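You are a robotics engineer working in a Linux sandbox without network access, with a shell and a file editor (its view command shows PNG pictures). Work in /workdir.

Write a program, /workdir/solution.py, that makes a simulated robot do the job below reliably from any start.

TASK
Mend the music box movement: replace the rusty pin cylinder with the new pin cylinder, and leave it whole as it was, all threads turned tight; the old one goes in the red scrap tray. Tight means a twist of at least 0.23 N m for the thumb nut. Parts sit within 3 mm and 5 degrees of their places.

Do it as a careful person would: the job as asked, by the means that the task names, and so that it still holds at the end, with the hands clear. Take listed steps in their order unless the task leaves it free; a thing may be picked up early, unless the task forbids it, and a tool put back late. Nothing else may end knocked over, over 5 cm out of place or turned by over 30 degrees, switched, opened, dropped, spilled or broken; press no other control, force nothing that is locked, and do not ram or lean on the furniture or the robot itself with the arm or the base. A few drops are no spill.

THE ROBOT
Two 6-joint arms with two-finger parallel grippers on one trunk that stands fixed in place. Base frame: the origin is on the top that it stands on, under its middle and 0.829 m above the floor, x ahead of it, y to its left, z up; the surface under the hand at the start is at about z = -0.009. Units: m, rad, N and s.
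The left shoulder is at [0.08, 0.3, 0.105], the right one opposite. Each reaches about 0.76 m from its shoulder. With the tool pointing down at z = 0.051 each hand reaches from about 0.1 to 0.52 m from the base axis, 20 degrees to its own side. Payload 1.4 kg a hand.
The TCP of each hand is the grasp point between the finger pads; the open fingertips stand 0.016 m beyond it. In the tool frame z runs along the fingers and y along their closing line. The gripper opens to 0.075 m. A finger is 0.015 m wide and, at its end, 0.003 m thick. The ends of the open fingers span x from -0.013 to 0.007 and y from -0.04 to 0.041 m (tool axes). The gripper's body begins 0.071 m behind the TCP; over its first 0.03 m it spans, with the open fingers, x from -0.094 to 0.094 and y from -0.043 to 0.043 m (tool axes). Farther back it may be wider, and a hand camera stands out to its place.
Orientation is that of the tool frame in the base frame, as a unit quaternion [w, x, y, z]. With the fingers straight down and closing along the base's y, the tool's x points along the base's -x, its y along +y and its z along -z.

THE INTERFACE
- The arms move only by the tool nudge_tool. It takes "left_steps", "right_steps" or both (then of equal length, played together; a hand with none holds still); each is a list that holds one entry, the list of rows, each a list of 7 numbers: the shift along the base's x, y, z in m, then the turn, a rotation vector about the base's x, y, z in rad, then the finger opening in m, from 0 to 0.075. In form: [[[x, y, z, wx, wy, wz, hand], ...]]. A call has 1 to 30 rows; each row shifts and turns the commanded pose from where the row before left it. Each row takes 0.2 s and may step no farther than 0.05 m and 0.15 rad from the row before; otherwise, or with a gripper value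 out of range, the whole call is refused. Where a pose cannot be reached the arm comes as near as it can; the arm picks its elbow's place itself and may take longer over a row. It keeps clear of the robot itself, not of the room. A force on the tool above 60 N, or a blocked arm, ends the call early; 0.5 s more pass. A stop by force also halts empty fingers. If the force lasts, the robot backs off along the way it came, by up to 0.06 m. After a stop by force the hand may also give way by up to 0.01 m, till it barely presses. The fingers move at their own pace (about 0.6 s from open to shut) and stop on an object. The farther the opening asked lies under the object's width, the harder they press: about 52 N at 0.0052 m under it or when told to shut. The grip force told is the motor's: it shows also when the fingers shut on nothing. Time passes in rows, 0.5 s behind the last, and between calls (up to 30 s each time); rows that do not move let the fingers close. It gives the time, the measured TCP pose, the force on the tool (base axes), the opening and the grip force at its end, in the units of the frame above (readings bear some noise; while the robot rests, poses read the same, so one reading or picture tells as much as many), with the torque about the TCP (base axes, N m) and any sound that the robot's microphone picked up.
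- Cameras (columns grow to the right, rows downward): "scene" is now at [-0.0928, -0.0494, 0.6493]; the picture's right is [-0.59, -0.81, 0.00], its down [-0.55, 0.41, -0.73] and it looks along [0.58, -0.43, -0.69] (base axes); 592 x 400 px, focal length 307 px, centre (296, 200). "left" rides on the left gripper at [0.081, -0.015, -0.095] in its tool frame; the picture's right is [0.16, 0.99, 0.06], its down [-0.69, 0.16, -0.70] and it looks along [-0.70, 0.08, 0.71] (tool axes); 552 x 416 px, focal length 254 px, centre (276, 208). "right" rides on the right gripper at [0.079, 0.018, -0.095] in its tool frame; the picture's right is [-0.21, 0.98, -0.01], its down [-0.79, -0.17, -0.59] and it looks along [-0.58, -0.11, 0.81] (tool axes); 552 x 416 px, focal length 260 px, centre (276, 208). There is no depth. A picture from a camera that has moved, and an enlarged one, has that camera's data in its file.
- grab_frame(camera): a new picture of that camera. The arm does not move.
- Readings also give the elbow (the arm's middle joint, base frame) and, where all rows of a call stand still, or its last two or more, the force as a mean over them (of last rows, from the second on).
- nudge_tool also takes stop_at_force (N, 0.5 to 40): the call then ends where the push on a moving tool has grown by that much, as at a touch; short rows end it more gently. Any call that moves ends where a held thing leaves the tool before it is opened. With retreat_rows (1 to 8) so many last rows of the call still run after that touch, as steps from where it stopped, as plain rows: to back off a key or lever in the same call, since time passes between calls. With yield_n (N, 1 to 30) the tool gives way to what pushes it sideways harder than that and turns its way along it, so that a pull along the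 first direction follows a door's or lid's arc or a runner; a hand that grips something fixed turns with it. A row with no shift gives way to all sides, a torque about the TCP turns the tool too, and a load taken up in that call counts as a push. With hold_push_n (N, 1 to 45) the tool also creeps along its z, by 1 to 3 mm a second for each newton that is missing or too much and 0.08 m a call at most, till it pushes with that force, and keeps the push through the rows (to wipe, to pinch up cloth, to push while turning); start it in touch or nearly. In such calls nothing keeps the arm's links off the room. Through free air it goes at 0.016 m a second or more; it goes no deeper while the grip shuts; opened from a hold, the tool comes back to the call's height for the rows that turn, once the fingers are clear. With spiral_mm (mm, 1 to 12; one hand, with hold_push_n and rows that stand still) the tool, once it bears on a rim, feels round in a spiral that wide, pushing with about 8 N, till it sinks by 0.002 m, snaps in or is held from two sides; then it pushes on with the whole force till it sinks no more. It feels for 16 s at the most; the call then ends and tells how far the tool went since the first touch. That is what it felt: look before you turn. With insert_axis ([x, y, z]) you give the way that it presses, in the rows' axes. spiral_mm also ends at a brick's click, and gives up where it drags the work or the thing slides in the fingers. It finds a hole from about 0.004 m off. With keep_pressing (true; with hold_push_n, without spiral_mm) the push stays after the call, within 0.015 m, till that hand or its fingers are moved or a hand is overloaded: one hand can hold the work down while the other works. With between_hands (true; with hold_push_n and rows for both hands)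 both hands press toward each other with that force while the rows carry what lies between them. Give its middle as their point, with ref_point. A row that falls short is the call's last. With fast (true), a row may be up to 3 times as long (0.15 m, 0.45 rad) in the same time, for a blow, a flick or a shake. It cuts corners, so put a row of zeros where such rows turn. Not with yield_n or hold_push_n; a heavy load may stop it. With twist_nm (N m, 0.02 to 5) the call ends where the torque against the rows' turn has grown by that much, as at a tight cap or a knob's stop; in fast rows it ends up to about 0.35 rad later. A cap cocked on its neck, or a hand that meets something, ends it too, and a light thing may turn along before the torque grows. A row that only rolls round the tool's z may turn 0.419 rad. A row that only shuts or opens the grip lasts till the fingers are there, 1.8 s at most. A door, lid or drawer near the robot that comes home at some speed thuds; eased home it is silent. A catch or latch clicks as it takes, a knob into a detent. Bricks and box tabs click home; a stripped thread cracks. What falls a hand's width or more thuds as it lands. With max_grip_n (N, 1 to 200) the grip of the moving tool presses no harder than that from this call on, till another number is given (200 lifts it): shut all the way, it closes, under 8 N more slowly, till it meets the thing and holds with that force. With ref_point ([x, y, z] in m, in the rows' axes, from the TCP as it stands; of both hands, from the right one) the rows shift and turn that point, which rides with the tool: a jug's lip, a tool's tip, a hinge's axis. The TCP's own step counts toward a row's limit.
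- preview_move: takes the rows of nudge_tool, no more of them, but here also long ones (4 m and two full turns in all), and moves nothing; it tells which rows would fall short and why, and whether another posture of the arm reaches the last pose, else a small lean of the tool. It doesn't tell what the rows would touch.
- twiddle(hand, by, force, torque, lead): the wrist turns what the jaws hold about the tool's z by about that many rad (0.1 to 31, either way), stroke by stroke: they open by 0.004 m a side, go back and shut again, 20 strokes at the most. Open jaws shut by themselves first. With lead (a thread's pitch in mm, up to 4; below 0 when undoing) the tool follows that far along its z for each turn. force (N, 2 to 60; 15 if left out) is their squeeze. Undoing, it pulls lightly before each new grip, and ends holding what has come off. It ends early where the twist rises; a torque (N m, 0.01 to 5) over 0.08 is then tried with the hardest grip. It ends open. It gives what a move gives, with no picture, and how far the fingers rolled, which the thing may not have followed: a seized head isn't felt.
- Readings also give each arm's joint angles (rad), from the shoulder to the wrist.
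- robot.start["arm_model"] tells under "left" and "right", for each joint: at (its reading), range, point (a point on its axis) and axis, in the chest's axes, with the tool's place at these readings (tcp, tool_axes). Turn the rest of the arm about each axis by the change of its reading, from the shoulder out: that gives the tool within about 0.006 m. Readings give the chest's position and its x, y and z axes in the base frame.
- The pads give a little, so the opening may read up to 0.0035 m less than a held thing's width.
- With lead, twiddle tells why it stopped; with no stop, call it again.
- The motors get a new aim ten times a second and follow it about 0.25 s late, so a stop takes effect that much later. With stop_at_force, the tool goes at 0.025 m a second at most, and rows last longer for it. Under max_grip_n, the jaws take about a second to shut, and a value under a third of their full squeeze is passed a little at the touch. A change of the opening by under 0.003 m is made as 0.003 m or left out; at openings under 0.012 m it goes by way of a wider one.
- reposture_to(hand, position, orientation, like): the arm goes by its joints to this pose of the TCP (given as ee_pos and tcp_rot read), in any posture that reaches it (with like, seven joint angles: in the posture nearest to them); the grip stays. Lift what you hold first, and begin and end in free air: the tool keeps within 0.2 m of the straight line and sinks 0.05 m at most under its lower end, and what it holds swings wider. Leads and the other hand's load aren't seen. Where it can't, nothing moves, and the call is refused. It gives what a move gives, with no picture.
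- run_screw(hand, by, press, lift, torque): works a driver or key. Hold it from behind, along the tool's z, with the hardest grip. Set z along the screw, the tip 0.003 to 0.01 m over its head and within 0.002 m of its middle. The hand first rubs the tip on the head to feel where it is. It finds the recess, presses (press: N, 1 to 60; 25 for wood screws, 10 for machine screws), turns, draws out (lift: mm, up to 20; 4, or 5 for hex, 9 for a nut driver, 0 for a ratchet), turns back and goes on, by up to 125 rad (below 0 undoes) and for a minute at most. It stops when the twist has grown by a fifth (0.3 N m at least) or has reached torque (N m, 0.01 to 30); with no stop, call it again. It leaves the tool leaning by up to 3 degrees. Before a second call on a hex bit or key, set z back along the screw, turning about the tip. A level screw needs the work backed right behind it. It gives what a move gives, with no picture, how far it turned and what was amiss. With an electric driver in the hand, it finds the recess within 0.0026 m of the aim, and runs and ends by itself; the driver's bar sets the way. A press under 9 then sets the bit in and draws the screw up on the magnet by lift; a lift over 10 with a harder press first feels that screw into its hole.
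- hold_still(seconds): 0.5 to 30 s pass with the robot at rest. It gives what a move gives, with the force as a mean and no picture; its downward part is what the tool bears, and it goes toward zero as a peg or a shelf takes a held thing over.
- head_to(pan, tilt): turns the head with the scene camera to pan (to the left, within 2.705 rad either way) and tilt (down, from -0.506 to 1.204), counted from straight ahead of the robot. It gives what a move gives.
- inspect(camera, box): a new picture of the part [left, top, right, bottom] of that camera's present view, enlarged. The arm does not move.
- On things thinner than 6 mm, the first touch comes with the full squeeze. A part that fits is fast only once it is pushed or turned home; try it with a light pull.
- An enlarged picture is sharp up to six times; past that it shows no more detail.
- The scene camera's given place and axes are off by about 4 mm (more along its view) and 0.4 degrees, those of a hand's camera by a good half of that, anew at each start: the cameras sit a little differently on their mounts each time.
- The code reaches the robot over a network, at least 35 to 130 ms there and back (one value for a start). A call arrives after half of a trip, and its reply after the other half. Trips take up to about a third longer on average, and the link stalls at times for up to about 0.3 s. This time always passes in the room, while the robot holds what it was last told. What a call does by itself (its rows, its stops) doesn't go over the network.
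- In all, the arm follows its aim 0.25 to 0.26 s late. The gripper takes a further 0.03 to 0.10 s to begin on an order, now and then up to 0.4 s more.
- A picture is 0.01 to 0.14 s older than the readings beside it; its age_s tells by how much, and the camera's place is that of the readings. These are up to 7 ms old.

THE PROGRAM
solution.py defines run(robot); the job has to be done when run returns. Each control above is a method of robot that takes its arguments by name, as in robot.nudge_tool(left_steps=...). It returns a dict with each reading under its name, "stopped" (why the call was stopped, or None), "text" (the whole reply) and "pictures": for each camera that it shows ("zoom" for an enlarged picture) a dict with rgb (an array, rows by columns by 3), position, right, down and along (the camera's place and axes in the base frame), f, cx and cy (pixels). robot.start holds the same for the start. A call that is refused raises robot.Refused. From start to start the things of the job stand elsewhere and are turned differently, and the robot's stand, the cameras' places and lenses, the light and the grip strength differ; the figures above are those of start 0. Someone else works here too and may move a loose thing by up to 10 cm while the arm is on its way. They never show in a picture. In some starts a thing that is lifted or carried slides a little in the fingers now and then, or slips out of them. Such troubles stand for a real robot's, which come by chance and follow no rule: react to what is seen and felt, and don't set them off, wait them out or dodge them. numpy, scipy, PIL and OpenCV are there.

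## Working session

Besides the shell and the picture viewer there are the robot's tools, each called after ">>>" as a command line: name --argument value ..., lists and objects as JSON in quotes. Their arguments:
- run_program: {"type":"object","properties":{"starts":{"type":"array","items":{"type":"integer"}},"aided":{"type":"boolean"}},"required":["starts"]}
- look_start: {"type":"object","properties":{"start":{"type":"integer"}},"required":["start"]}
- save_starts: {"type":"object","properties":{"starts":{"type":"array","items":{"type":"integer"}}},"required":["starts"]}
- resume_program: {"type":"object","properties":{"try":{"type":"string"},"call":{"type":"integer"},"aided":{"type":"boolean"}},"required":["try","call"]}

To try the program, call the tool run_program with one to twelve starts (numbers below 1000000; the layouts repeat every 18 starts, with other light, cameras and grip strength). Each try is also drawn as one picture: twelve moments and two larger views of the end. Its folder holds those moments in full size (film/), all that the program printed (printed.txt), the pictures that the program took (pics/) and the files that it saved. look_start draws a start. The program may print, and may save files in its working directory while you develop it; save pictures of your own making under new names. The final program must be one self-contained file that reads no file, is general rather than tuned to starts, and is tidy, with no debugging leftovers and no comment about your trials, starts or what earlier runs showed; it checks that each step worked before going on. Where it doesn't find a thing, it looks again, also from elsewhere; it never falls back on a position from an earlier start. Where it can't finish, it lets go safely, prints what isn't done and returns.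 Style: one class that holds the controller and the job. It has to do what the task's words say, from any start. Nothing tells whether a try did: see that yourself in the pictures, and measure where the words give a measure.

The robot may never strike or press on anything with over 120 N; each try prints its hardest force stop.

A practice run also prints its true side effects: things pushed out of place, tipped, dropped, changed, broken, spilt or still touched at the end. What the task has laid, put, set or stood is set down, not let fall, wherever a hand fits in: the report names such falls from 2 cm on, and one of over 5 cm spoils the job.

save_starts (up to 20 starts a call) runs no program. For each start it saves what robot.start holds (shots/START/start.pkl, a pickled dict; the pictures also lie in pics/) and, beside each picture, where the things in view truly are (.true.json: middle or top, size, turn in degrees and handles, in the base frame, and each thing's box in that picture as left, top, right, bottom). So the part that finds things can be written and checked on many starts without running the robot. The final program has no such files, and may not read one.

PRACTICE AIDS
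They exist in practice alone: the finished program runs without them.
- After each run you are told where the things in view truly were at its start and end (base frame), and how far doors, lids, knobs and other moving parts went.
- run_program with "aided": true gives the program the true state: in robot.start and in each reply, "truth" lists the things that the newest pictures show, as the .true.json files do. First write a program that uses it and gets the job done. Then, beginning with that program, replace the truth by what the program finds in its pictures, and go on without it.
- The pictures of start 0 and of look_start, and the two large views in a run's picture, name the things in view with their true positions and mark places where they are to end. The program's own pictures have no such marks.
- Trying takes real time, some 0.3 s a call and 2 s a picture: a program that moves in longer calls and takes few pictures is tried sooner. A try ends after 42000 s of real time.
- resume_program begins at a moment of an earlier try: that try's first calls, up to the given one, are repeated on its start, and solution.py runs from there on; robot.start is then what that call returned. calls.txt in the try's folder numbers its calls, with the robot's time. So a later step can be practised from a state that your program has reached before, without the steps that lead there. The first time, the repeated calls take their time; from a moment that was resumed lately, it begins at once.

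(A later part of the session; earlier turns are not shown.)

```bash
cd /workdir && cat src/c_job.py
```

```text
# ---------------------------------------------------------------- the job

NUTS = ("key side nut", "far side nut")
CYLINDERS = ("rusty cylinder", "new cylinder")
SHAPES = {"board": BOARD, "movement": MOVEMENT, "keeper": KEEPER,
          **dict.fromkeys(NUTS, NUT), **dict.fromkeys(CYLINDERS, CYLINDER)}
SEATS = {"keeper": (0, 0, KEEPER_Z), NUTS[0]: (0, -STUD_Y, NUT_Z), NUTS[1]: (0, STUD_Y, NUT_Z),
         **dict.fromkeys(CYLINDERS, (0, 0, AXLE_Z))}
LYING = {**dict.fromkeys(NUTS, 12.5 * MM), **dict.fromkeys(CYLINDERS, 11.5 * MM)}  # the origin's height on the mat
CRADLE = np.array([48.2, -119.3, 22.2]) * MM
THREAD = 5.75 * MM  # how far a nut rises till it is free
PITCH = 1 * MM
TWIST = 0.45  # N m, about twice what counts as tight
CLEAR = 0.112  # the hand's height over the mat on its ways
SEEN = 0.5  # the share of an outline that a picture has to bear out
PLAY = np.array([5, 11, 0, -14, 10, 11, 9]) * 1e-3  # how far friction lets each joint trail (rad)
REST = np.zeros(6)


def rise(height):
    return np.r_[height * UP, 0, 0, 0]


class Repair:
    def __init__(self, robot):
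        self.robot = robot
        self.arms = {side: SimpleNamespace(side=side, model=robot.start["arm_model"][side], offsets=np.zeros(7),
                                           lens=make_view(robot.start["pictures"][side]), opening=0.06, ready=False)
                     for side in ("right", "left")}
        self.arm = self.arms["right"]
        self.take(robot.start)
        for arm in self.arms.values():
            arm.aim = arm.home = arm.read
            arm.mount = arm.given_mount = inverse(arm.read) @ arm.lens["camera"]
        self.scene = make_view(robot.start["pictures"]["scene"])
        self.things = {}  # name: what holds it, and its pose there
        self.scale, self.mat, self.tray = 1.0, 0.004, None

    # ------------------------------------------------------------ the arms

    def take(self, reply):
        self.reply = reply
        for side, arm in self.arms.items():
            axes = Rotation.from_quat(np.roll(reply[side + "_tcp_rot"], -1)).as_matrix()
            arm.read = pose(reply[side + "_ee_pos"], axes)
            arm.jacobian = self.chain(arm.model, reply[side + "_joint angles"])[1]

    def reading(self, name):
        return self.reply[f"{self.arm.side}_{name}"]

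    def chain(self, model, angles):
        """The tool's pose at these joint angles, and its shift and turn for a turn of each joint."""
        frame, axes, points = pose(self.reply["chest position"]), [], []
        turns = turn(np.subtract(angles, model["at"])[:, None] * model["axis"])
        for axis, point, spin in zip(model["axis"], model["point"], turns):
            axes.append(frame[:3, :3] @ axis)
            points.append(carry(frame, point))
            frame = frame @ pose(point - spin @ point, spin)
        tool = frame @ pose(model["tcp"], np.transpose(model["tool_axes"]))
        return tool, np.c_[np.cross(axes, tool[:3, 3] - points), axes].T

    def outward(self, frame):
        return frame[:2, 3] - self.arm.model["point"][0][:2]

    def bearing(self, frame):
        """The heading at which the wrist has as much room to roll either way."""
        return np.arctan2(*self.outward(frame)[::-1])

    def as_read(self, frame):
        return shifted(frame, *np.split(-self.arm.jacobian @ self.arm.offsets, 2))

    def reaches(self, frame):
        goal, model = self.as_read(frame), self.arm.model
        limits = 0.99 * np.transpose(model["range"])
        angles = np.array([self.bearing(goal), *model["at"][1:6], wrap(self.bearing(goal) - yaw_of(goal))])
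        for _ in range(10):
            angles = np.clip(angles, *limits)
            tool, jacobian = self.chain(model, angles)
            miss = between(tool, goal)
            if length(miss) < 0.001:
                return length(self.outward(goal)) > 0.165
            angles = angles + np.clip(np.linalg.pinv(jacobian) @ miss, -0.5, 0.5)
        return False

    def leaning(self, frame):
        """The pose with the fingers leant outward as far as the arm needs to get there."""
        if length(self.outward(frame)) < 0.3:
            return frame
        axis = np.cross([*unit(self.outward(frame)), 0], UP)
        return next(filter(self.reaches, (shifted(frame, 0, a * axis) for a in np.arange(0, 0.7, 0.04))), frame)

    # ------------------------------------------------------------ moving

    def play(self, rows, **options):
        """Runs rows, each a step of the hand or a new opening of the fingers. Tells why they stopped."""
        arm, steps = self.arm, []
        for row in rows:
            if np.isscalar(row):
                arm.opening, row = row, REST
            steps.append([*map(float, row), float(arm.opening)])
            arm.aim = shifted(arm.aim, row[:3], row[3:])
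        self.take(self.robot.nudge_tool(**{arm.side + "_steps": [steps]}, **options))
        if self.reply["stopped"] or "out of reach" in self.reply["text"]:
            arm.aim = arm.read
        return self.reply["stopped"]

    def way(self, *goals, pace=0.03):
        """Rows that lead the hand through these poses."""
        aims = [self.arm.aim]
        start = shifted(aims[0], *np.split(self.arm.jacobian @ self.arm.offsets, 2))
        for end in goals:
            roll = np.diff([self.bearing(f) + wrap(yaw_of(f) - self.bearing(f)) for f in (start, end)])[0]
            shift, lean = np.split(between(shifted(start, 0, roll * UP), end), 2)
            count = int(np.ceil(max(1, length(shift) / pace, (abs(roll) + length(lean)) / (10 * pace))))
            for share in np.arange(1, count + 1) / count:
                frame = shifted(shifted(start, share * shift, share * roll * UP), 0, share * lean)
                aims.append(self.as_read(self.leaning(frame)))
            start = end
        steps = [between(a, b) for a, b in zip(aims, aims[1:])]
        return [part for step in steps for n in [1 + int(length(step[3:]) / 0.33)] for part in [step / n] * n]

    def quiver(self, first=2.2, count=10):
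        """Rows of a fading to and fro, which frees the joints from their friction."""
        swings = np.r_[0, np.linspace(first, 0.8, count) * (-1) ** np.arange(count), 0]
        return [self.arm.jacobian @ PLAY * step for step in np.diff(swings)]

    def go(self, *goals, pace=0.03):
        rows = self.way(*goals, pace=pace)
        return not any(self.play(rows[first:first + 30], fast=True) for first in range(0, len(rows), 30))

    def above(self, frame):
        return shifted(frame, max(self.mat + CLEAR - frame[2, 3], 0) * UP)

    def travel(self, goal):
        """Up, across and down to a pose."""
        return self.go(self.above(self.frame("hand")), self.above(goal), goal)

    def settle(self, goal, tolerance=1.2 * MM):
        rows = self.way(shifted(goal, 0.8 * MM * UP))
        for _ in range(3):
            self.play(rows + self.quiver(), fast=True)
            miss = between(self.frame("hand"), goal)
            if length(miss[:3] * [1, 1, 0.6]) < tolerance:
                return
            rows = [0.6 * np.clip(miss, -0.005, 0.005)]

    def hover(self, frame):
        self.travel(self.above(pose(frame[:3, 3], hand_down(self.bearing(frame)))))

    def use(self, side):
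        """Goes on with that arm. At first it learns how its camera sits and how far its joints read wrong."""
        if self.arm.side != side and self.arm.ready:
            self.travel(self.arm.home)
        self.arm = self.arms[side]
        if not self.arm.ready:
            self.hover(self.frame("movement") @ pose((-0.02, 0, 0)))
            self.calibrate()
            if not self.sight(0.008, 0.06, anchored=True):
                self.find_movement()
                self.hover(self.frame("movement") @ pose((-0.02, 0, 0)))
                self.need(self.sight(0.008, 0.06, anchored=True), "the hand's camera does not show the movement")
            self.arm.ready = True

    # ------------------------------------------------------------ where things are

    @staticmethod
    def need(result, trouble):
        if not result:
            raise RuntimeError(trouble)
        return result

    def frame(self, name):
        if name == "room":
            return np.eye(4)
        if name == "hand":
            return shifted(self.arm.read, *np.split(self.arm.jacobian @ self.arm.offsets, 2))
        holder, local = self.things[name]
        return self.frame(holder) @ local

    def holder(self, name):
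        return self.things[name][0]

    def note(self, name, frame, holder=None):
        holder = holder or self.holder(name)
        self.things[name] = holder, inverse(self.frame(holder)) @ frame

    def shape(self, name):
        return self.tray if name == "tray" else scaled(SHAPES[name], self.scale)

    def seat(self, name, height=0.0):
        return self.frame("movement") @ pose(np.multiply(SEATS[name], self.scale) + height * UP)

    def misfit(self, name, target):
        """Shift and turn from a part to a target, without the turn of a round part about its own axis."""
        frame = self.frame(name)
        miss = between(frame, target)
        if name != "keeper":
            axis = 2 if name in NUTS else 1
            miss[3:] = np.cross(frame[:3, axis], target[:3, axis])
        return miss

    def bodies(self, *but):
        return [(self.shape(name), self.frame(name)) for name in self.things if name not in but]

    def screens(self, name):
        """What may hide a thing."""
        return self.bodies(name, "board", "tray") + [(fingers(self.reading("opening")), self.frame("hand"))]

    def obstacles(self, *but):
        return self.bodies("board", *but) + [(self.shape("board")[2:], self.frame("board")),
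                                             (scaled(KEY, self.scale), self.frame("movement"))]

    # ------------------------------------------------------------ seeing

    def look(self, points=None, margin=0.008, scene=False):
        """A new picture, enlarged to these points."""
        arm = self.arm
        lens = self.scene if scene else {**arm.lens, "camera": self.frame("hand") @ arm.mount}
        pixels = np.array([[0, 0], lens["size"]])
        if points is not None:
            around = np.reshape(points, (-1, 1, 3)) + margin * np.array(oblong(-1, 1, -1, 1, 0))
            pixels = np.clip(project(lens, around.reshape(-1, 3)), *pixels)
        size = np.round(lens["size"] * np.clip(np.max(np.ptp(pixels, axis=0) / lens["size"]), 1 / 6, 1))
        corner = np.clip(np.round((pixels.max(0) + pixels.min(0) - size) / 2), 0, lens["size"] - size)
        reply = self.robot.inspect(camera="scene" if scene else arm.side, box=[int(v) for v in (*corner, *corner + size)])
        view = make_view(reply["pictures"]["zoom"])
        if not scene:
            arm.read = view["camera"] @ inverse(arm.given_mount)
            view["camera"] = self.frame("hand") @ arm.mount
        return view

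    def face(self, point):
        x, y, z = point - self.scene["camera"][:3, 3]
        self.take(self.robot.head_to(pan=float(np.arctan2(y, x)), tilt=float(min(np.arctan2(-z, np.hypot(x, y)), 1.2))))
        self.take(self.robot.hold_still(seconds=0.5))
        self.scene = make_view(self.robot.grab_frame(camera="scene")["pictures"]["scene"])

    def calibrate(self):
        """Finds the camera's place on the hand from how it sees the fingers."""
        shape = fingers(self.reading("opening"), True)
        view = {**self.look(corners(shape, self.frame("hand")), 0.004), "camera": self.arm.given_mount}
        starts = search(view, shape, [np.eye(4)], 0.008, level=False)
        found, support = best_fit(view, shape, starts, [0.003] * 3 + [1e-5] * 3, (), np.eye(4))
        self.log('calib', found[:3, 3] * 1000, round(support, 2))  # DEV
        if support > 0.4:
            self.arm.mount = inverse(found) @ self.arm.given_mount

    def match(self, view, name, leeway):
        """The pose near the known one at which the view shows a thing, or None."""
        shape, known, others = self.shape(name), self.frame(name), self.screens(name)
        ray = unit(known[:3, 3] - view["camera"][:3, 3])
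        spins = (-1, -0.5, 0, 0.5, 1) if leeway[5] > 0.04 else (0,)
        guesses = [shifted(known, depth * leeway[2] * ray, spin * leeway[5] * UP)
                   for depth in (-2, -1, 0, 1, 2) for spin in spins]
        starts = search(view, shape, guesses, 3 * leeway[0], others, level=False)
        found, support = best_fit(view, shape, starts, leeway, others, known)
        d = between(known, found); self.log(name[:8], d[:3] * 1000, np.degrees(d[3:]), 'S%.2f' % support, 'hand', (inverse(self.frame("hand")) @ found)[:3, 3] * 1000)  # DEV
        return found if support > SEEN + 0.07 * (name == "movement") else None

    def sight(self, shift=0.004, lean=0.015, anchored=False):
        """Looks at the movement. It stands level, so what differs in height and lean is the arm's error.

        anchored: the movement is known to stand where it was seen, so all that differs is the arm's error.
        """
        view = self.look(corners(self.shape("movement"), self.frame("movement")), 2.5 * shift)
        found = self.match(view, "movement", np.repeat([shift, lean], 3))
        if found is None:
            found = self.match(view, "movement", [0.01, 0.01, shift, 2 * lean, 2 * lean, 0.12])
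        if found is None:
            return None
        if not anchored:
            self.note("movement", flat((*found[:2, 3], self.mat), yaw_of(found)))
        hand = self.frame("movement") @ inverse(found) @ self.frame("hand")
        self.arm.offsets = np.linalg.pinv(self.arm.jacobian) @ between(self.arm.read, hand)
        view["camera"] = hand @ self.arm.mount
        return view

    def measure(self, name, view=None, shift=0.002, lean=0.002, yaw=0.02):
        """Corrects a part's pose from a picture. Tells whether it showed."""
        own = view is None
        view = view or self.look(corners(self.shape(name), self.frame(name)), 0.004 + 3 * shift)
        found = self.match(view, name, [shift, shift, min(shift, 0.003), lean, lean, 0.001 if name in NUTS else yaw])
        if found is None:
            return False
        if own and self.holder(name) == "movement":
            slide = between(self.frame(name), found)[:3] * [1, 1, 0]
            self.note("movement", shifted(self.frame("movement"), slide))
        self.note(name, found)
        return True

    # ------------------------------------------------------------ finding

    def find_mat(self):
        for side in (-0.15, 0.25, -0.5):
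            self.face(np.array([0.33, side, 0]))
            mats = [patch for patch in patches(self.scene, green(cv2.blur(self.scene["rgb"], (3, 3))), self.mat)
                    if 0.1 < patch[1] < 0.3 and 0.15 < patch[2] < 0.6 and length(patch[0][:2, 3]) < 0.65]
            if mats:
                return max(mats, key=lambda patch: patch[3])[0]
        raise RuntimeError("the repair board is not in sight")

    def find_movement(self):
        """Finds the movement on the mat with the head's camera, and its size from the height that it seems to have."""
        mat, shape = self.find_mat(), self.shape("movement")
        for name in self.things:
            if self.holder(name) == "movement":
                shape = shape + placed(self.shape(name), self.things[name][1])
        leeway = [0.02, 0.02, 0.03, 0.005, 0.005, 0.1]
        spots = [mat @ pose((x, y, 0)) for x in (-0.05, 0.05) for y in np.arange(-2, 3) * 0.1]
        for yaws in (np.arange(-3, 4) * 0.1, np.arange(63) * 0.1):
            view = self.look(carry(mat, oblong(-0.13, 0.2, -0.26, 0.26, 0)), scene=True)
            starts = search(view, shape, [spot @ flat(0, yaw) for spot in spots for yaw in yaws], 0.06, count=6)
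            found, support = best_fit(view, shape, starts, leeway, ())
            self.log('scene movement', found[:3, 3] * 1000, round(support, 2))  # DEV
            view = self.look(corners(shape, found), 0.015, scene=True)
            eye = view["camera"][:3, 3]
            guesses = [shifted(found, share * (found[:3, 3] - eye)) for share in (-0.03, -0.015, 0, 0.015, 0.03)]
            found, support = best_fit(view, shape, search(view, shape, guesses, 0.01, level=False), leeway, ())
            self.log('scene movement', found[:3, 3] * 1000, round(support, 2))  # DEV
            if support > SEEN:
                share = (eye[2] - self.mat) / (eye[2] - found[2, 3])
                self.note("movement", flat(eye + share * (found[:3, 3] - eye), yaw_of(found)), "room")
                return share
        raise RuntimeError("the movement is not in sight")

    def find_board(self):
        mat, shape = self.find_mat(), self.shape("board")
        view = self.look(carry(mat, oblong(-0.13, 0.15, -0.26, 0.26, 0)), scene=True)
        guesses = [mat @ flat((0, y, 0), end + yaw) for y in (-0.06, -0.02, 0.02, 0.06) for end in (0, np.pi)
                   for yaw in np.arange(-3, 4) * 0.015]
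        others = self.bodies("board")
        starts = search(view, shape, guesses, 0.03, others, 6)
        found, support = best_fit(view, shape, starts, [0.01, 0.01, 0.002, 0.005, 0.005, 0.03], others)
        self.log('scene board', found[:3, 3] * 1000, np.degrees([yaw_of(found)]), round(support, 2))  # DEV
        self.note("board", flat((*found[:2, 3], self.mat), yaw_of(found)), "room")
        return view

    def spot_tray(self, view):
        """Looks for a red patch of the tray's size. How red it shows depends on the camera, so several hues are tried."""
        hue, saturation, _ = cv2.split(cv2.cvtColor(np.float32(cv2.blur(view["rgb"], (3, 3))), cv2.COLOR_RGB2HSV))
        trays = [(frame, width, span) for limit in range(-4, 24, 3)
                 for frame, width, span, area in patches(view, ((hue + 30) % 360 < limit + 30) & (saturation > 0.4),
                                                         self.mat + 0.014)
                 if 0.055 < width < 0.098 and 0.11 < span < 0.175 and area > 0.88 * width * span
                 and length(frame[:2, 3] - self.frame("board")[:2, 3]) < 0.28
                 and length(frame[:2, 3] - self.frame("movement")[:2, 3]) > 0.07]
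        self.log('tray', len(trays), [np.r_[t[0][:2, 3] * 1000, np.degrees(yaw_of(t[0])), t[1] * 1000, t[2] * 1000] for t in trays[len(trays) // 2:][:1]])  # DEV
        if trays:
            frame, width, span = trays[len(trays) // 2]
            self.tray = [box(*np.array([-width, width, -span, span]) / 2 / MM, 0, 17)]
            self.note("tray", flat((*frame[:2, 3], self.mat), yaw_of(frame)), "room")
        return bool(trays)

    def lookouts(self, name):
        """Hovers where a thing was seen last, then over the board and round it."""
        spots = [self.frame(name)] if name in self.things else []
        spots += [self.frame("board") @ pose((x, y, 0)) for x, y in (
            (-0.03, -0.11), (0.06, -0.11), (-0.06, 0.08), (0.04, 0.08), (-0.02, -0.2), (-0.13, 0))]
        for spot in spots:
            span = length(self.outward(spot))
            self.hover(shifted(spot, [*self.outward(spot) * (np.clip(span, 0.2, 0.4) / span - 1), 0]))
            yield spot

    def find_tray(self):
        for _ in self.lookouts("tray"):
            if self.spot_tray(self.look()) or self.spot_tray(self.look(self.frame("board")[:3, 3], 0.25, scene=True)):
                return
        raise RuntimeError("the scrap tray is not in sight")

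    def survey(self):
        for name in ("keeper", "rusty cylinder", *NUTS):
            self.things[name] = "movement", pose(SEATS[name])
        self.scale *= self.find_movement()
        for name in ("keeper", "rusty cylinder", *NUTS):
            self.note(name, self.seat(name))
        self.spot_tray(self.find_board())
        self.note("new cylinder", self.frame("board") @ pose(CRADLE * self.scale), "room")
```

```bash
cd /workdir && ls; ls -d runs/* | tail -20; ls runs/016_start4 | head -30; ls tools; cat tools/lib.py; cat tools/show.py
```

```text
__pycache__
devlib.py
exp.py
lg
mk.sh
pics
runs
shots
solution.py
src
start0
tools
runs/007_start0
runs/007_start11
runs/007_start16
runs/007_start7
runs/008_start4
runs/009_start4
runs/010_start4
runs/011_start4
runs/012_start4
runs/013_start4
runs/014_start4
runs/015_start4
runs/016_start4
runs/017_start4
runs/018_start4
runs/020_start19
runs/021_start11
runs/021_start13
runs/021_start16
runs/021_start3
calls.txt
film
film.png
lens.pkl
log.txt
pics
printed.txt
solution.py
states.pkl
v004.pkl
v005.pkl
v007.pkl
v009.pkl
v012.pkl
v015.pkl
v018.pkl
v021.pkl
v024.pkl
v027.pkl
v030.pkl
v033.pkl
v036.pkl
v039.pkl
v042.pkl
v046.pkl
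v048.pkl
v051.pkl
v053.pkl
v056.pkl
v059.pkl
lay.py
lib.py
mont.py
shapefit.py
show.py
summ.py
import sys,glob,pickle,json,time; sys.path.insert(0,'/workdir/tools')
from show import *
exec(open('/workdir/src/b_parts.py').read()); exec(open('/workdir/src/c_job.py').read())
def bodies(v,but=()):
    d=v['d']; return [(scaled(SHAPES[n],d['scale']),f) for n,f in d['at'].items() if n not in but and n in SHAPES]+[(fingers(d['opening']),d['tool'])]
import sys; sys.path.insert(0,'/workdir/tools')
from shapefit import *
def lv(f):
    d=pickle.load(open(f,'rb')); v=d['view']; v['tones']=cv2.GaussianBlur(v['rgb'].astype(np.float32),(0,0),0.7)@TONES; v['d']=d; v['file']=f; return v
if __name__=='__main__':
    exec(open('/workdir/src/b_parts.py').read()); exec(open('/workdir/src/c_job.py').read())
    run=glob.glob('/workdir/runs/'+sys.argv[1]+('' if 'start' in sys.argv[1] else '*'))[0]; cols=int(sys.argv[2]); sc=float(sys.argv[3]); ims=[]
    for a in sys.argv[4:]:
        if ':' in a: r,a=a.split(':'); run=glob.glob('/workdir/runs/'+r)[0]
        raw=a.endswith('r'); v=lv('%s/v%03d.pkl'%(run,int(a.rstrip('r'))))
        im=draw(v,[] if raw else [(v['d']['tray'] if n=='tray' else scaled(SHAPES.get(n,NUT),v['d']['scale']),f) for n,f in v['d']['at'].items() if n!='tray']+[(fingers(v['d']['opening']),v['d']['tool'])],sc); cv2.putText(im,a,(4,16),0,.6,(0,255,255),2); ims.append(im)
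    sheet(ims,cols,'/workdir/pics/a.png')
```

View /workdir/start0/pics/000_scene.png

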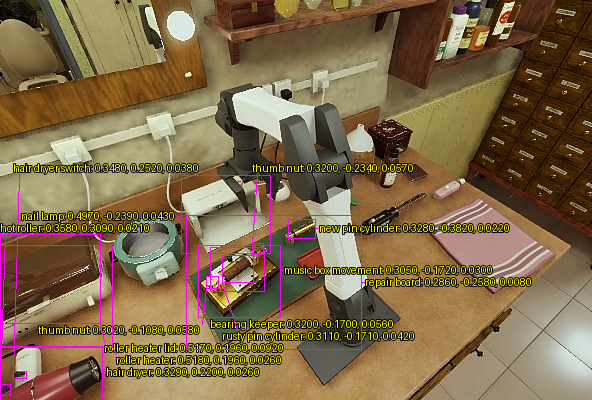

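```bash
cd /workdir && awk '/^class Dev/,0' runs/016_start4/solution.py | sed -n '30,200p'; echo ------; awk '/^class Dev/,0' runs/018_start4/solution.py | sed -n '30,200p' | tail -50
```

```text
    def tell(self, keys=('cylinder', 'keeper', 'nut', 'movement')):
        self.log('TRUE', *['%s %s y%s t%s;' % (t['name'][:9], np.array(t['centre']) * 1000, t['yaw'], t['tilt']) for t in self.truth or [] if 'centre' in t and any(k in t['name'] for k in keys)])

    def finish(self):
        self.flush_view()
        pickle.dump((self.n, {k: v for k, v in self.__dict__.items() if k not in ('robot', 'f', 'sf', 'pending', 'lens', 'reply')}), self.sf); self.sf.flush()

def setup(j):
    j.take(j.robot.head_to(pan=-0.3,tilt=0.95)); j.lens['scene']=make_view(j.robot.grab_frame(camera='scene')['pictures']['scene'])
    k=j.scale=j.true('repair board')[0]['size'][0]/0.381
    c=np.array(j.true('rusty pin cylinder')[0]['centre']); n=[t['centre'] for t in j.true('thumb nut')]; d=np.subtract(n[1],n[0])
    j.note('movement',flat(c-UP*AXLE_Z*k,np.arctan2(-d[0],d[1])),'room')
    for n in ('keeper','rusty cylinder',*NUTS): j.note(n,j.seat(n),'movement')
    W=j.frame('movement')
    j.go(pose(carry(W,[0,0,0.13]),hand_down(yaw_of(W)))); j.calibrate(); j.sight(0.008,0.06)
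def run(robot):
    j=Dev(robot); setup(j); k=j.scale; W=j.frame('movement')
    for name,y in zip(NUTS,(-0.11,-0.07)):
        j.undo(name); j.tell()
        j.set_down(name,flat(carry(W,[-0.1,y,0.0127*k]),yaw_of(j.frame(name))),0.036); j.tell()
    j.reach('keeper',yaw_of(W),0.028); j.play([0]); j.lift('keeper'); j.sight(); j.tell()
    j.set_down('keeper',W@pose([-0.112,0.03,0]),0.028); j.tell()
    j.opening=0.07
    for p,a in (([0,0,0.1],0),([0,0,0.1],1.57),([0,0,0.1],-1.4),([0,0.03,0.085],1.3),([0,-0.03,0.085],-1.2)):
        j.travel(pose(carry(W,p),hand_down(yaw_of(W)+a))); j.sight()
    j.reach('rusty cylinder',yaw_of(W)+np.pi/2,0.036); j.play([0]); j.lift('rusty cylinder'); j.sight(); j.tell()
    j.finish()
------
    def tell(self, keys=('cylinder', 'keeper', 'nut', 'movement')):
        self.log('TRUE', *['%s %s y%s t%s;' % (t['name'][:9], np.array(t['centre']) * 1000, t['yaw'], t['tilt']) for t in self.truth or [] if 'centre' in t and any(k in t['name'] for k in keys)])

    def finish(self):
        self.flush_view()
        pickle.dump((self.n, {k: v for k, v in self.__dict__.items() if k not in ('robot', 'f', 'sf', 'pending', 'lens', 'reply')}), self.sf); self.sf.flush()

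def setup(j):
    j.take(j.robot.head_to(pan=-0.3,tilt=0.95)); j.lens['scene']=make_view(j.robot.grab_frame(camera='scene')['pictures']['scene'])
    k=j.scale=j.true('repair board')[0]['size'][0]/0.381
    c=np.array(j.true('rusty pin cylinder')[0]['centre']); n=[t['centre'] for t in j.true('thumb nut')]; d=np.subtract(n[1],n[0])
    j.note('movement',flat(c-UP*AXLE_Z*k,np.arctan2(-d[0],d[1])),'room')
    for n in ('keeper','rusty cylinder',*NUTS): j.note(n,j.seat(n),'movement')
    W=j.frame('movement')
    j.go(pose(carry(W,[0,0,0.13]),hand_down(yaw_of(W)))); j.calibrate(); j.sight(0.008,0.06)
def run(robot):
    j=Dev(robot,('016_start4',128)); k=j.scale; W=j.frame('movement')
    t={'centre':[0.302,-0.322],'yaw':-82}
    j.set_down('rusty cylinder',flat([t['centre'][0],t['centre'][1],W[2,3]+0.016],np.radians(t['yaw']+90)),0.034); j.tell(['rusty'])
    j.opening=0.07
    for p,a in (([0,0,0.09],1.57),([0,-0.04,0.075],1.57),([-0.01,0,0.085],0),([0,0,0.09],-1.4),([0,0,0.09],0.8)):
        j.travel(pose(carry(W,p),hand_down(yaw_of(W)+a))); j.sight(); W=j.frame('movement')
        for s in SIDES: j.look('right',carry(W,[[0,s*0.045,0.04],[0,s*0.063,0.062]]),0.01)
    j.finish()
```

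```bash
cd /workdir && python3 tools/show.py 021_start11 2 1.5 12r 14 24r 26 2>&1 | tail -3; ls runs/021_start11/*.pkl; ./lg 021_start11
```

```text
runs/021_start11/states.pkl
runs/021_start11/v003.pkl
runs/021_start11/v004.pkl
runs/021_start11/v005.pkl
runs/021_start11/v008.pkl
runs/021_start11/v009.pkl
runs/021_start11/v011.pkl
runs/021_start11/v012.pkl
runs/021_start11/v014.pkl
runs/021_start11/v016.pkl
runs/021_start11/v018.pkl
runs/021_start11/v020.pkl
runs/021_start11/v022.pkl
runs/021_start11/v024.pkl
runs/021_start11/v026.pkl
runs/021_start11/v027.pkl
 #1 head_to pan=-0.25 tilt=0.98 -> t1 [396.3 -295.4 123.9] [0.3 1.1 0] F [0 0 0] Mz 0.01 op 74.9 0 
 #2 hold_still secon=0.5 -> t2 [396.3 -295.4 123.9] [0.3 1.1 0] F [0 0 -1] Mz -0.01 op 74.9 0 
#4 scene movement [387.4 -89.6 -23.1] 0.78
#5 scene movement [387.5 -89.7 -23.3] 0.79
 #6 head_to pan=-0.3 tilt=0.96 -> t4 [396.3 -295.4 123.9] [0.3 1.1 0] F [0 0 0] Mz 0.02 op 74.9 0 
 #7 hold_still secon=0.5 -> t5 [396.3 -295.4 123.9] [0.3 1.1 0] F [0 0 0] Mz -0.01 op 74.9 0 
#9 scene board [320.7 -175.2 3.9] [-0.4] 0.87
tray 5 [array([270.3 -286.2 -0.3 80.8 142.2])]
K 0.958 true 0.971 mat 2.8
TRUE rusty [372 -90 44] y-95 t0; red s [277 -292 11] y-91 t0; repai [324 -180 12] y-91 t0;
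 #10 r=[-48.6 210.5 -7.9] [0 -1.3 36.8] n10 op60 -> t9 [346.1 -87.9 116.9] [0.6 0 36.4] F [-3 -3 -3] Mz -0.04 op 60.0 0 
#11 calib [0.1 1 1.5] 0.79
#12 movement [8.3 -3.8 2.9] [-1.2 -1.5 1.8] S0.61 hand [-21.6 -20.7 110.4]
 #13 r=[76.5 -78.2 2.1] [-1.4 -1.4 17] n6 op60 -> t11 [420.4 -160.7 119.1] [-0.8 -1.8 53.6] F [-5 -1 -2] Mz -0.06 op 60.0 0 
#14 movement [2.2 -2 -1.2] [0 -0.4 -0.1] S0.72 hand [-24.6 79.1 113.6]
 #15 r=[-128.3 130.2 -0.1] [0.8 -0.8 -34.4] n8 op60 -> t13 [296.9 -31.3 114.3] [-1.4 -1.1 19.7] F [3 2 1] Mz 0.04 op 60.0 0 
#16 movement [-2.3 2.7 2.1] [-0.2 -0.2 0.1] S0.70 hand [-56.1 -76.6 107.4]
 #17 r=[-14.8 -118.6 0] [0.1 -0.2 17.2] n7 op60 -> t16 [281.1 -148.4 118.4] [-1 -1.9 36.2] F [2 3 2] Mz -0.02 op 60.0 0 
#18 movement [1.8 -2.5 -1.8] [0.2 0.1 -0.1] S0.64 hand [-108.3 -5.6 114.5]
 #19 r=[82.9 55.6 -1.8] [-3.9 2.2 108.7] n9 op60 -> t18 [361.6 -95.6 118] [-0.9 -2 144.9] F [-1 1 0] Mz -0.07 op 60.0 0 
#20 movement [0.5 0.9 0.3] [0.2 0.4 0] S0.73 hand [4.9 -13.5 110.6]
 #21 r=[0.9 2.6 3] [6.1 -4.6 -217.6] n15 op60 -> t22 [364.8 -92.5 116.5] [-1.2 -1.1 -71.6] F [5 2 1] Mz 0.04 op 60.0 0 
#22 movement [-0.7 0.5 -0.8] [-0.6 0.4 -0.2] S0.73 hand [-0.3 7.5 112.7]
 #23 r=[-91 -195.2 -3.2] [-2.5 2.4 77.8] n10 op60 -> t25 [274.3 -287.4 116.5] [-1.9 -0.8 5.5] F [3 2 2] Mz -0.06 op 60.0 0 
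#24 tray 5 [array([272.6 -289.3 -0.4 76.8 138.1])]
 #25 r=[96.4 -6.8 2.6] [-0.3 0.7 -1.9] n6 op60 -> t27 [366.1 -293.8 117] [-1.9 -0.5 3.8] F [-4 1 -3] Mz -0.03 op 60.0 0 
#26 #27 new cyli [2 -5.3 -2.6] [0.5 0 0.1] S0.20 hand [-4.7 -6.7 92.9]
```

View /workdir/pics/a.png

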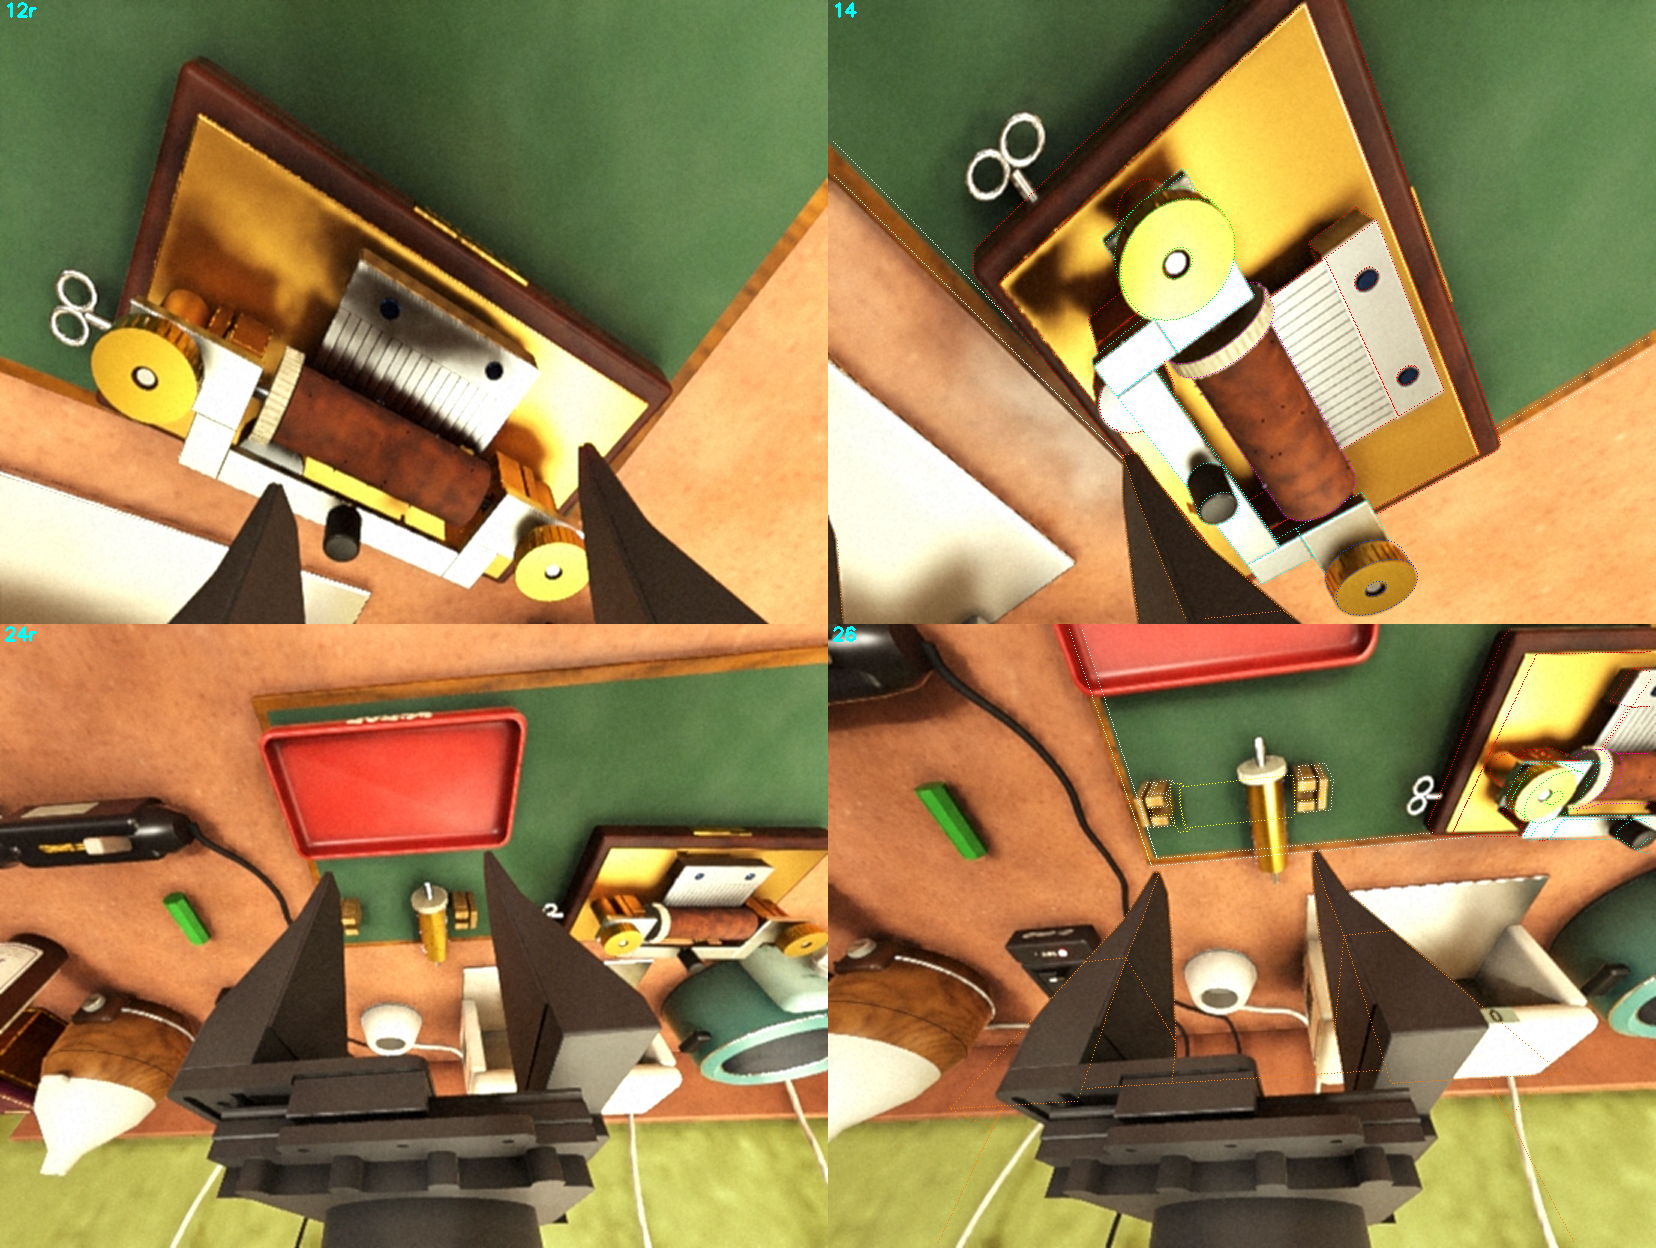

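```bash
cd /workdir && awk '/    def grip_pose|    def reach\(/,/^# =====/' runs/016_start4/solution.py; grep -n "def " runs/016_start4/solution.py | sed -n '45,100p'; cat tools/lay.py
```

```text
    def grip_pose(self, name, yaw):
        local, depth = ((22.85, 0, 19.2), 11) if name == "keeper" else ((0, 0, 0), 8 if name in NUTS else 5.5)
        return pose(carry(self.frame(name), np.multiply(local, self.scale * MM)) + (TIP - depth * MM) * UP, hand_down(yaw))

    def reach(self, name, yaw, opening):
        self.opening = opening
        self.travel(shifted(self.grip_pose(name, yaw), 0.028 * UP))
        self.measure(name, self.sight() if self.things[name][0] == "movement" else None)
        for _ in range(3):
            self.settle(self.grip_pose(name, yaw))
            self.measure(name)
            if length(between(self.frame("hand"), self.grip_pose(name, yaw))[:3]) < 1.5 * MM:
                break

    def rolls(self, angle, step=0.41):
        count = int(np.ceil(abs(angle) / step))
        return [np.r_[0, 0, 0, -self.aim[:3, 2] * angle / count]] * count

    def regrip(self, name, yaw, angle):
        self.play([0.038] + self.rolls(angle))
        self.measure(name)
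        miss = between(self.frame("hand"), self.grip_pose(name, yaw)) * [1, 1, 1, 0, 0, 0]
        return miss

    def undo(self, name):
        yaw = self.bearing(self.frame(name)) - 2.0
        self.reach(name, yaw, 0.038)
        miss = REST
        for stroke in range(10):
            self.play([0, rise(-0.005)] + self.rolls(4.0) + [rise(0.0056) + 0.7 * miss], max_grip_n=40)
            miss = self.regrip(name, yaw, -4.0)
        self.play([0, rise(-0.003)] + self.rolls(2.0) + [rise(0.003)])
        self.lift(name)

    def lift(self, name):
        self.note(name, self.frame(name), "hand")
        self.play([rise(0.004)] * 8)
        self.measure(name, lean=0.03, yaw=0.02)

    def set_down(self, name, target, opening):
        goal = target @ inverse(self.things[name][1])
        self.travel(shifted(goal, 0.01 * UP))
        self.go(shifted(goal, -0.007 * UP), pace=0.004)
        for _ in range(4):
            if self.read[2, 3] - self.aim[2, 3] > 0.005:
                break
            self.play([rise(-0.004)])
        self.note(name, self.frame(name), "room")
        self.play([rise(self.read[2, 3] - self.aim[2, 3]), opening, rise(0.012), rise(0.02)])
        self.measure(name, yaw=0.02)


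# ================================================================ development harness
412:    def bodies(self, *but):
418:    def play(self, rows, **options):
431:    def way(self, *goals, pace=0.03):
447:    def bearing(self, frame):
452:    def quiver(self, first=2.2, count=10):
457:    def go(self, *goals, pace=0.03):
462:    def travel(self, goal, height=0.105):
468:    def settle(self, goal, tolerance=1 * MM):
479:    def look(self, camera, points, margin=0.008):
494:    def calibrate(self):
503:    def match(self, view, name, leeway):
512:    def sight(self, shift=0.003, lean=0.01):
523:    def measure(self, name, view=None, shift=0.002, lean=0.001, yaw=0.001):
531:    def grip_pose(self, name, yaw):
535:    def reach(self, name, yaw, opening):
545:    def rolls(self, angle, step=0.41):
549:    def regrip(self, name, yaw, angle):
555:    def undo(self, name):
565:    def lift(self, name):
570:    def set_down(self, name, target, opening):
589:    def __init__(self, robot, job):
592:    def __getattr__(self, name):
593:        def call(**kw):
615:    def __init__(self, robot, resume=None):
628:    def log(self, *a):
631:    def flush_view(self):
637:    def look(self, *a, **k):
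640:    def true(self, name):
643:    def tell(self, keys=('cylinder', 'keeper', 'nut', 'movement')):
646:    def finish(self):
650:def setup(j):
658:def run(robot):
import json,glob,numpy as np,os,sys
for s in sorted(map(int,sys.argv[1:] or os.listdir('shots')),key=lambda s:(s%18,s)):
    T={}
    for f in glob.glob(f'shots/{s}/pics/*.true.json'):
        d=json.load(open(f)); d=d if isinstance(d,list) else d.get('things',d)
        for t in d:
            if 'centre' in t: T[t['name']]=t
    if 'repair board' not in T: print(s,'none'); continue
    b=T['repair board']; k=b['size'][0]/.381; a=np.radians(b['yaw']+90); R=np.array([[np.cos(a),np.sin(a),0],[-np.sin(a),np.cos(a),0],[0,0,1]])
    o='%d k%.2f z%d'%(s,k,b['centre'][2]*1000)
    for n in ('new pin cylinder','red scrap tray'):
        if n in T:
            t=T[n]; o+=' | %d %d %d y%d'%(*np.round(R@np.subtract(t['centre'],b['centre'])/k*1000),t['yaw']-b['yaw'])
            if 'tray' in n: o+=' %dx%d'%tuple(np.round(np.array(t['size'][:2])/k*1000))
        else: o+=' | -'
    print(o)
```

```bash
cd /workdir && grep -l twist_nm runs/01*/solution.py; for r in $(grep -l twist_nm runs/01*/solution.py); do echo == $r; awk '/^def run/,0' $r; done; 
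```

```text
runs/014_start4/solution.py
== runs/014_start4/solution.py
def run(robot):
    j=Dev(robot,('013_start4',50))
    name='nutR'; H=1.75; p=j.at[name][:3,3].copy()
    up=lambda h: np.r_[0,0,h,0,0,0]
    ax=-j.aim[:3,2]; roll=np.r_[0,0,0,ax*2*H/9]
    j.play([(Z,0),(up(-.005),0)]+[(roll,0)]*9+[(up(.005),0)],max_grip_n=40); nutlook(j,name)
    held=inverse(j.tool())@j.at[name]; seat=j.tool()
    j.play([(up(.005),0)]*3); j.at[name]=j.tool()@held; nutlook(j,name)
    j.play([(up(.01),0)]*2); j.at[name]=j.tool()@held; j.look('right',around(p-UP*.012,.008))
    j.settle(shifted(seat,UP*.008)); j.at[name]=j.tool()@held; nutlook(j,name)
    for i in range(4): j.play([(up(-.003),0)]); j.tell(['nut'])
    j.at[name]=j.tool()@held; nutlook(j,name)
    for i in range(12):
        r=j.play([(Z,0),(up(-.005 if i else 0),0)]+[(-roll,0)]*9,twist_nm=0.15)
        if r['stopped']: break
        j.play([(up(.0045),0),(Z,0.038)]+[(roll,0.038)]*9)
        if i<3 or i>7: nutlook(j,name)
    nutlook(j,name)
    j.finish()
```

```bash
cd /workdir && ./lg 016_start4 | sed -n '5,22p;44,62p' | cut -c1-210
```

```text
 #6 r=[10.3 -58.4 -31.1] [2.4 -0.6 -99.9] n8 op38.0 -> t6.0(2) [369.2 -166.3 100.6] [0.5 -1.1 -91] F [4 2 1] Mz 0.03 op 38.0 0.0 
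#7 r match movement [0.7 -2.4 2.7] [-0.2 0.1 -0.1] 0.7 hand [55.7 -11.4 97.7]
match near nut [-0.1 -0.3 -0.1] [0 0 0] 0.84 hand [-5.4 -0.3 34]
 #8 r=[-1.9 -2.5 -26.8] [-0.6 0.1 0] n12 op38.0 -> t9.3(3) [367.4 -171.3 74.3] [0 -1.5 -91.5] F [-1 0 0] Mz -0.02 op 38.0 0.1 
#9 r match near nut [-0.2 -0.2 -0.1] [0 0 0] 0.76 hand [0.1 0.8 8.2]
 #10 max_grip_n=40 r=[0 0 0.6] [-6.7 0.1 229.1] n13 op0.0 -> t13.2(11) [370.4 -166.9 76.3] [0.9 -1.6 137.1] F [3 3 2] Mz -0.05 op 22.2 35.5 
 #11 r=[0 0 0] [6.7 -0.1 -229.1] n11 op38.0 -> t16.2(4) [368.2 -169.5 74] [-0.3 -1.2 -90.8] F [2 0 0] Mz 0.04 op 38.2 0.0 
#12 r match near nut [1.2 0.6 0.7] [0 0 0] 0.74 hand [-1.2 0.7 7]
 #13 max_grip_n=40 r=[0.4 -0.8 1.3] [-6.7 0.1 229.1] n13 op0.0 -> t20.2(9) [370.6 -168 76.6] [0.6 -1.8 137.4] F [3 4 1] Mz -0.08 op 22.7 35.1 
 #14 r=[0 0 0] [6.7 -0.1 -229.1] n11 op38.0 -> t23.2(3) [369.2 -171.7 75] [-0.4 -1 -91.1] F [2 1 1] Mz 0.01 op 37.7 0.1 
#15 r match near nut [-0.5 -0.2 0.6] [0 0 0] 0.72 hand [0.5 -0.7 7.3]
 #16 max_grip_n=40 r=[-0.5 0.3 1.1] [-6.7 0.1 229.1] n13 op0.0 -> t27.2(10) [371.2 -167.4 77.7] [0.9 -1.5 136.9] F [4 2 0] Mz -0.1 op 22.2 34.9 
 #17 r=[0 0 0] [6.7 -0.1 -229.1] n11 op38.0 -> t30.1(4) [369.1 -170.2 76.7] [-0.3 -1.1 -90.8] F [2 0 0] Mz 0.04 op 38.2 0.0 
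#18 r match near nut [1.9 -0.4 0.5] [0 0 0] 0.7 hand [-0.9 1.4 8.5]
 #19 max_grip_n=40 r=[0.9 -0.7 0.2] [-6.7 0.1 229.1] n13 op0.0 -> t34.1(9) [371.8 -168.2 78.5] [0.7 -1.7 136.9] F [1 0 0] Mz -0.08 op 22.6 35.2 
 #20 r=[0 0 0] [6.7 -0.1 -229.1] n11 op38.0 -> t37.1(3) [370.3 -171.4 77.4] [-0.3 -1.2 -91] F [1 0 1] Mz 0.03 op 37.4 0.0 
#21 r match near nut [-0.8 0.1 0.6] [0 0 0] 0.75 hand [0.3 -0.4 8.8]
 #22 max_grip_n=40 r=[-0.3 0.3 0] [-6.7 0.1 229.1] n13 op0.0 -> t41.2(9) [370.9 -166.9 79.1] [1 -1.8 137.3] F [6 3 3] Mz -0.05 op 22.6 34.8 
 #43 r=[-89.8 -59 -78.2] [0.2 -0.7 -0.5] n8 op0.0 -> t88.2(4) [281.3 -231.8 42] [0.6 -2.9 22.3] F [2 2 3] Mz -0.03 op 22.0 34.8 
 #44 r=[-1.3 -0.7 -21.2] [-0.1 0 0] n6 op0.0 -> t90.0(4) [281 -231.5 22.3] [0.6 -2.8 22.3] F [1 1 5] Mz 0.02 op 22.0 34.7 
 #45 r=[0 0 39.7] [0 0 0] n4 op36.0 -> t91.5(3) [276.7 -233.4 49.7] [0 -1.4 22.3] F [0 0 -2] Mz -0.01 op 36.0 0.1 
#46 r match near nut [-1 0.1 1.4] [0 0 0] 0.81 hand [-3.4 -0.4 35.5]
TRUE new pin c [395 -307 25] y-82.0 t0; bearing k [369 -111 58] y-81.0 t0; thumb nut [351 -50 61] y94.0 t0; thumb nut [278 -234 8] y155.0 t0; rusty pin [360 -112 45] y-81.0 t0; music box [356 -113 33] y-81.0 t0
 #47 r=[67.7 184.8 44.9] [2.9 0.4 -96.1] n10 op38.0 -> t94.4(3) [345 -48.3 103.1] [0.3 -1.7 -73.6] F [2 0 2] Mz -0.02 op 39.0 0.0 
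#48 r match movement [1.7 5.7 -0.1] [-0.3 0.1 1.1] 0.72 hand [-58.8 -1.6 97.8]
match far nut [-0.2 -1.8 0.5] [0 0 0] 0.79 hand [2.1 3.6 34.5]
 #49 r=[1.9 3.6 -22] [0.2 0.2 0] n12 op38.0 -> t97.7(3) [347.4 -45.3 76.9] [0 -1.5 -73.7] F [-2 -2 -1] Mz -0.05 op 39.0 0.1 
 #50 r=[0.4 0.6 -0.1] [0.1 0 0] n12 op38.0 -> t100.7(3) [347.2 -44.5 76.9] [0.1 -1.4 -73.3] F [-2 -2 -1] Mz 0.05 op 39.0 0.0 
#51 r match far nut [0.5 -0.7 0.7] [0 0 0] 0.58 hand [-1.2 1 7.3]
 #52 r=[0.1 -1.4 1.1] [-0.1 0 0] n12 op38.0 -> t103.8(3) [348.5 -45.2 77.5] [0 -1.1 -73.5] F [0 -1 1] Mz -0.02 op 39.0 0.1 
#53 r match far nut [0.6 -0.6 -0.1] [0 0 0] 0.56 hand [-0.7 0.7 7.8]
 #54 max_grip_n=40 r=[0 0 0.6] [-6 -0.8 229.1] n13 op0.0 -> t107.9(10) [349.6 -41.8 80.3] [0.8 -1.7 154.6] F [0 1 0] Mz -0.08 op 22.4 35.1 
 #55 r=[0 0 0] [6 0.8 -229.1] n11 op38.0 -> t110.9(4) [348.9 -45.2 76.8] [-0.1 -1.1 -73] F [5 3 1] Mz 0.03 op 38.4 0.2 
#56 r match far nut [-0.8 0.7 1] [0 0 0] 0.59 hand [-0.6 -0.1 6.1]
 #57 max_grip_n=40 r=[0 -0.5 1.9] [-6 -0.8 229.1] n13 op0.0 -> t115.0(9) [349.1 -41.4 79.3] [0.6 -1.4 154.4] F [1 2 0] Mz -0.07 op 22.5 34.8 
 #58 r=[0 0 0] [6 0.8 -229.1] n11 op38.0 -> t118.0(4) [349.3 -43.8 78.5] [-0.2 -1 -72.8] F [6 4 1] Mz 0.02 op 38.5 0.0 
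#59 r match far nut [-1.4 0.6 0.2] [0 0 0] 0.62 hand [0.3 -1.4 7.2]
```

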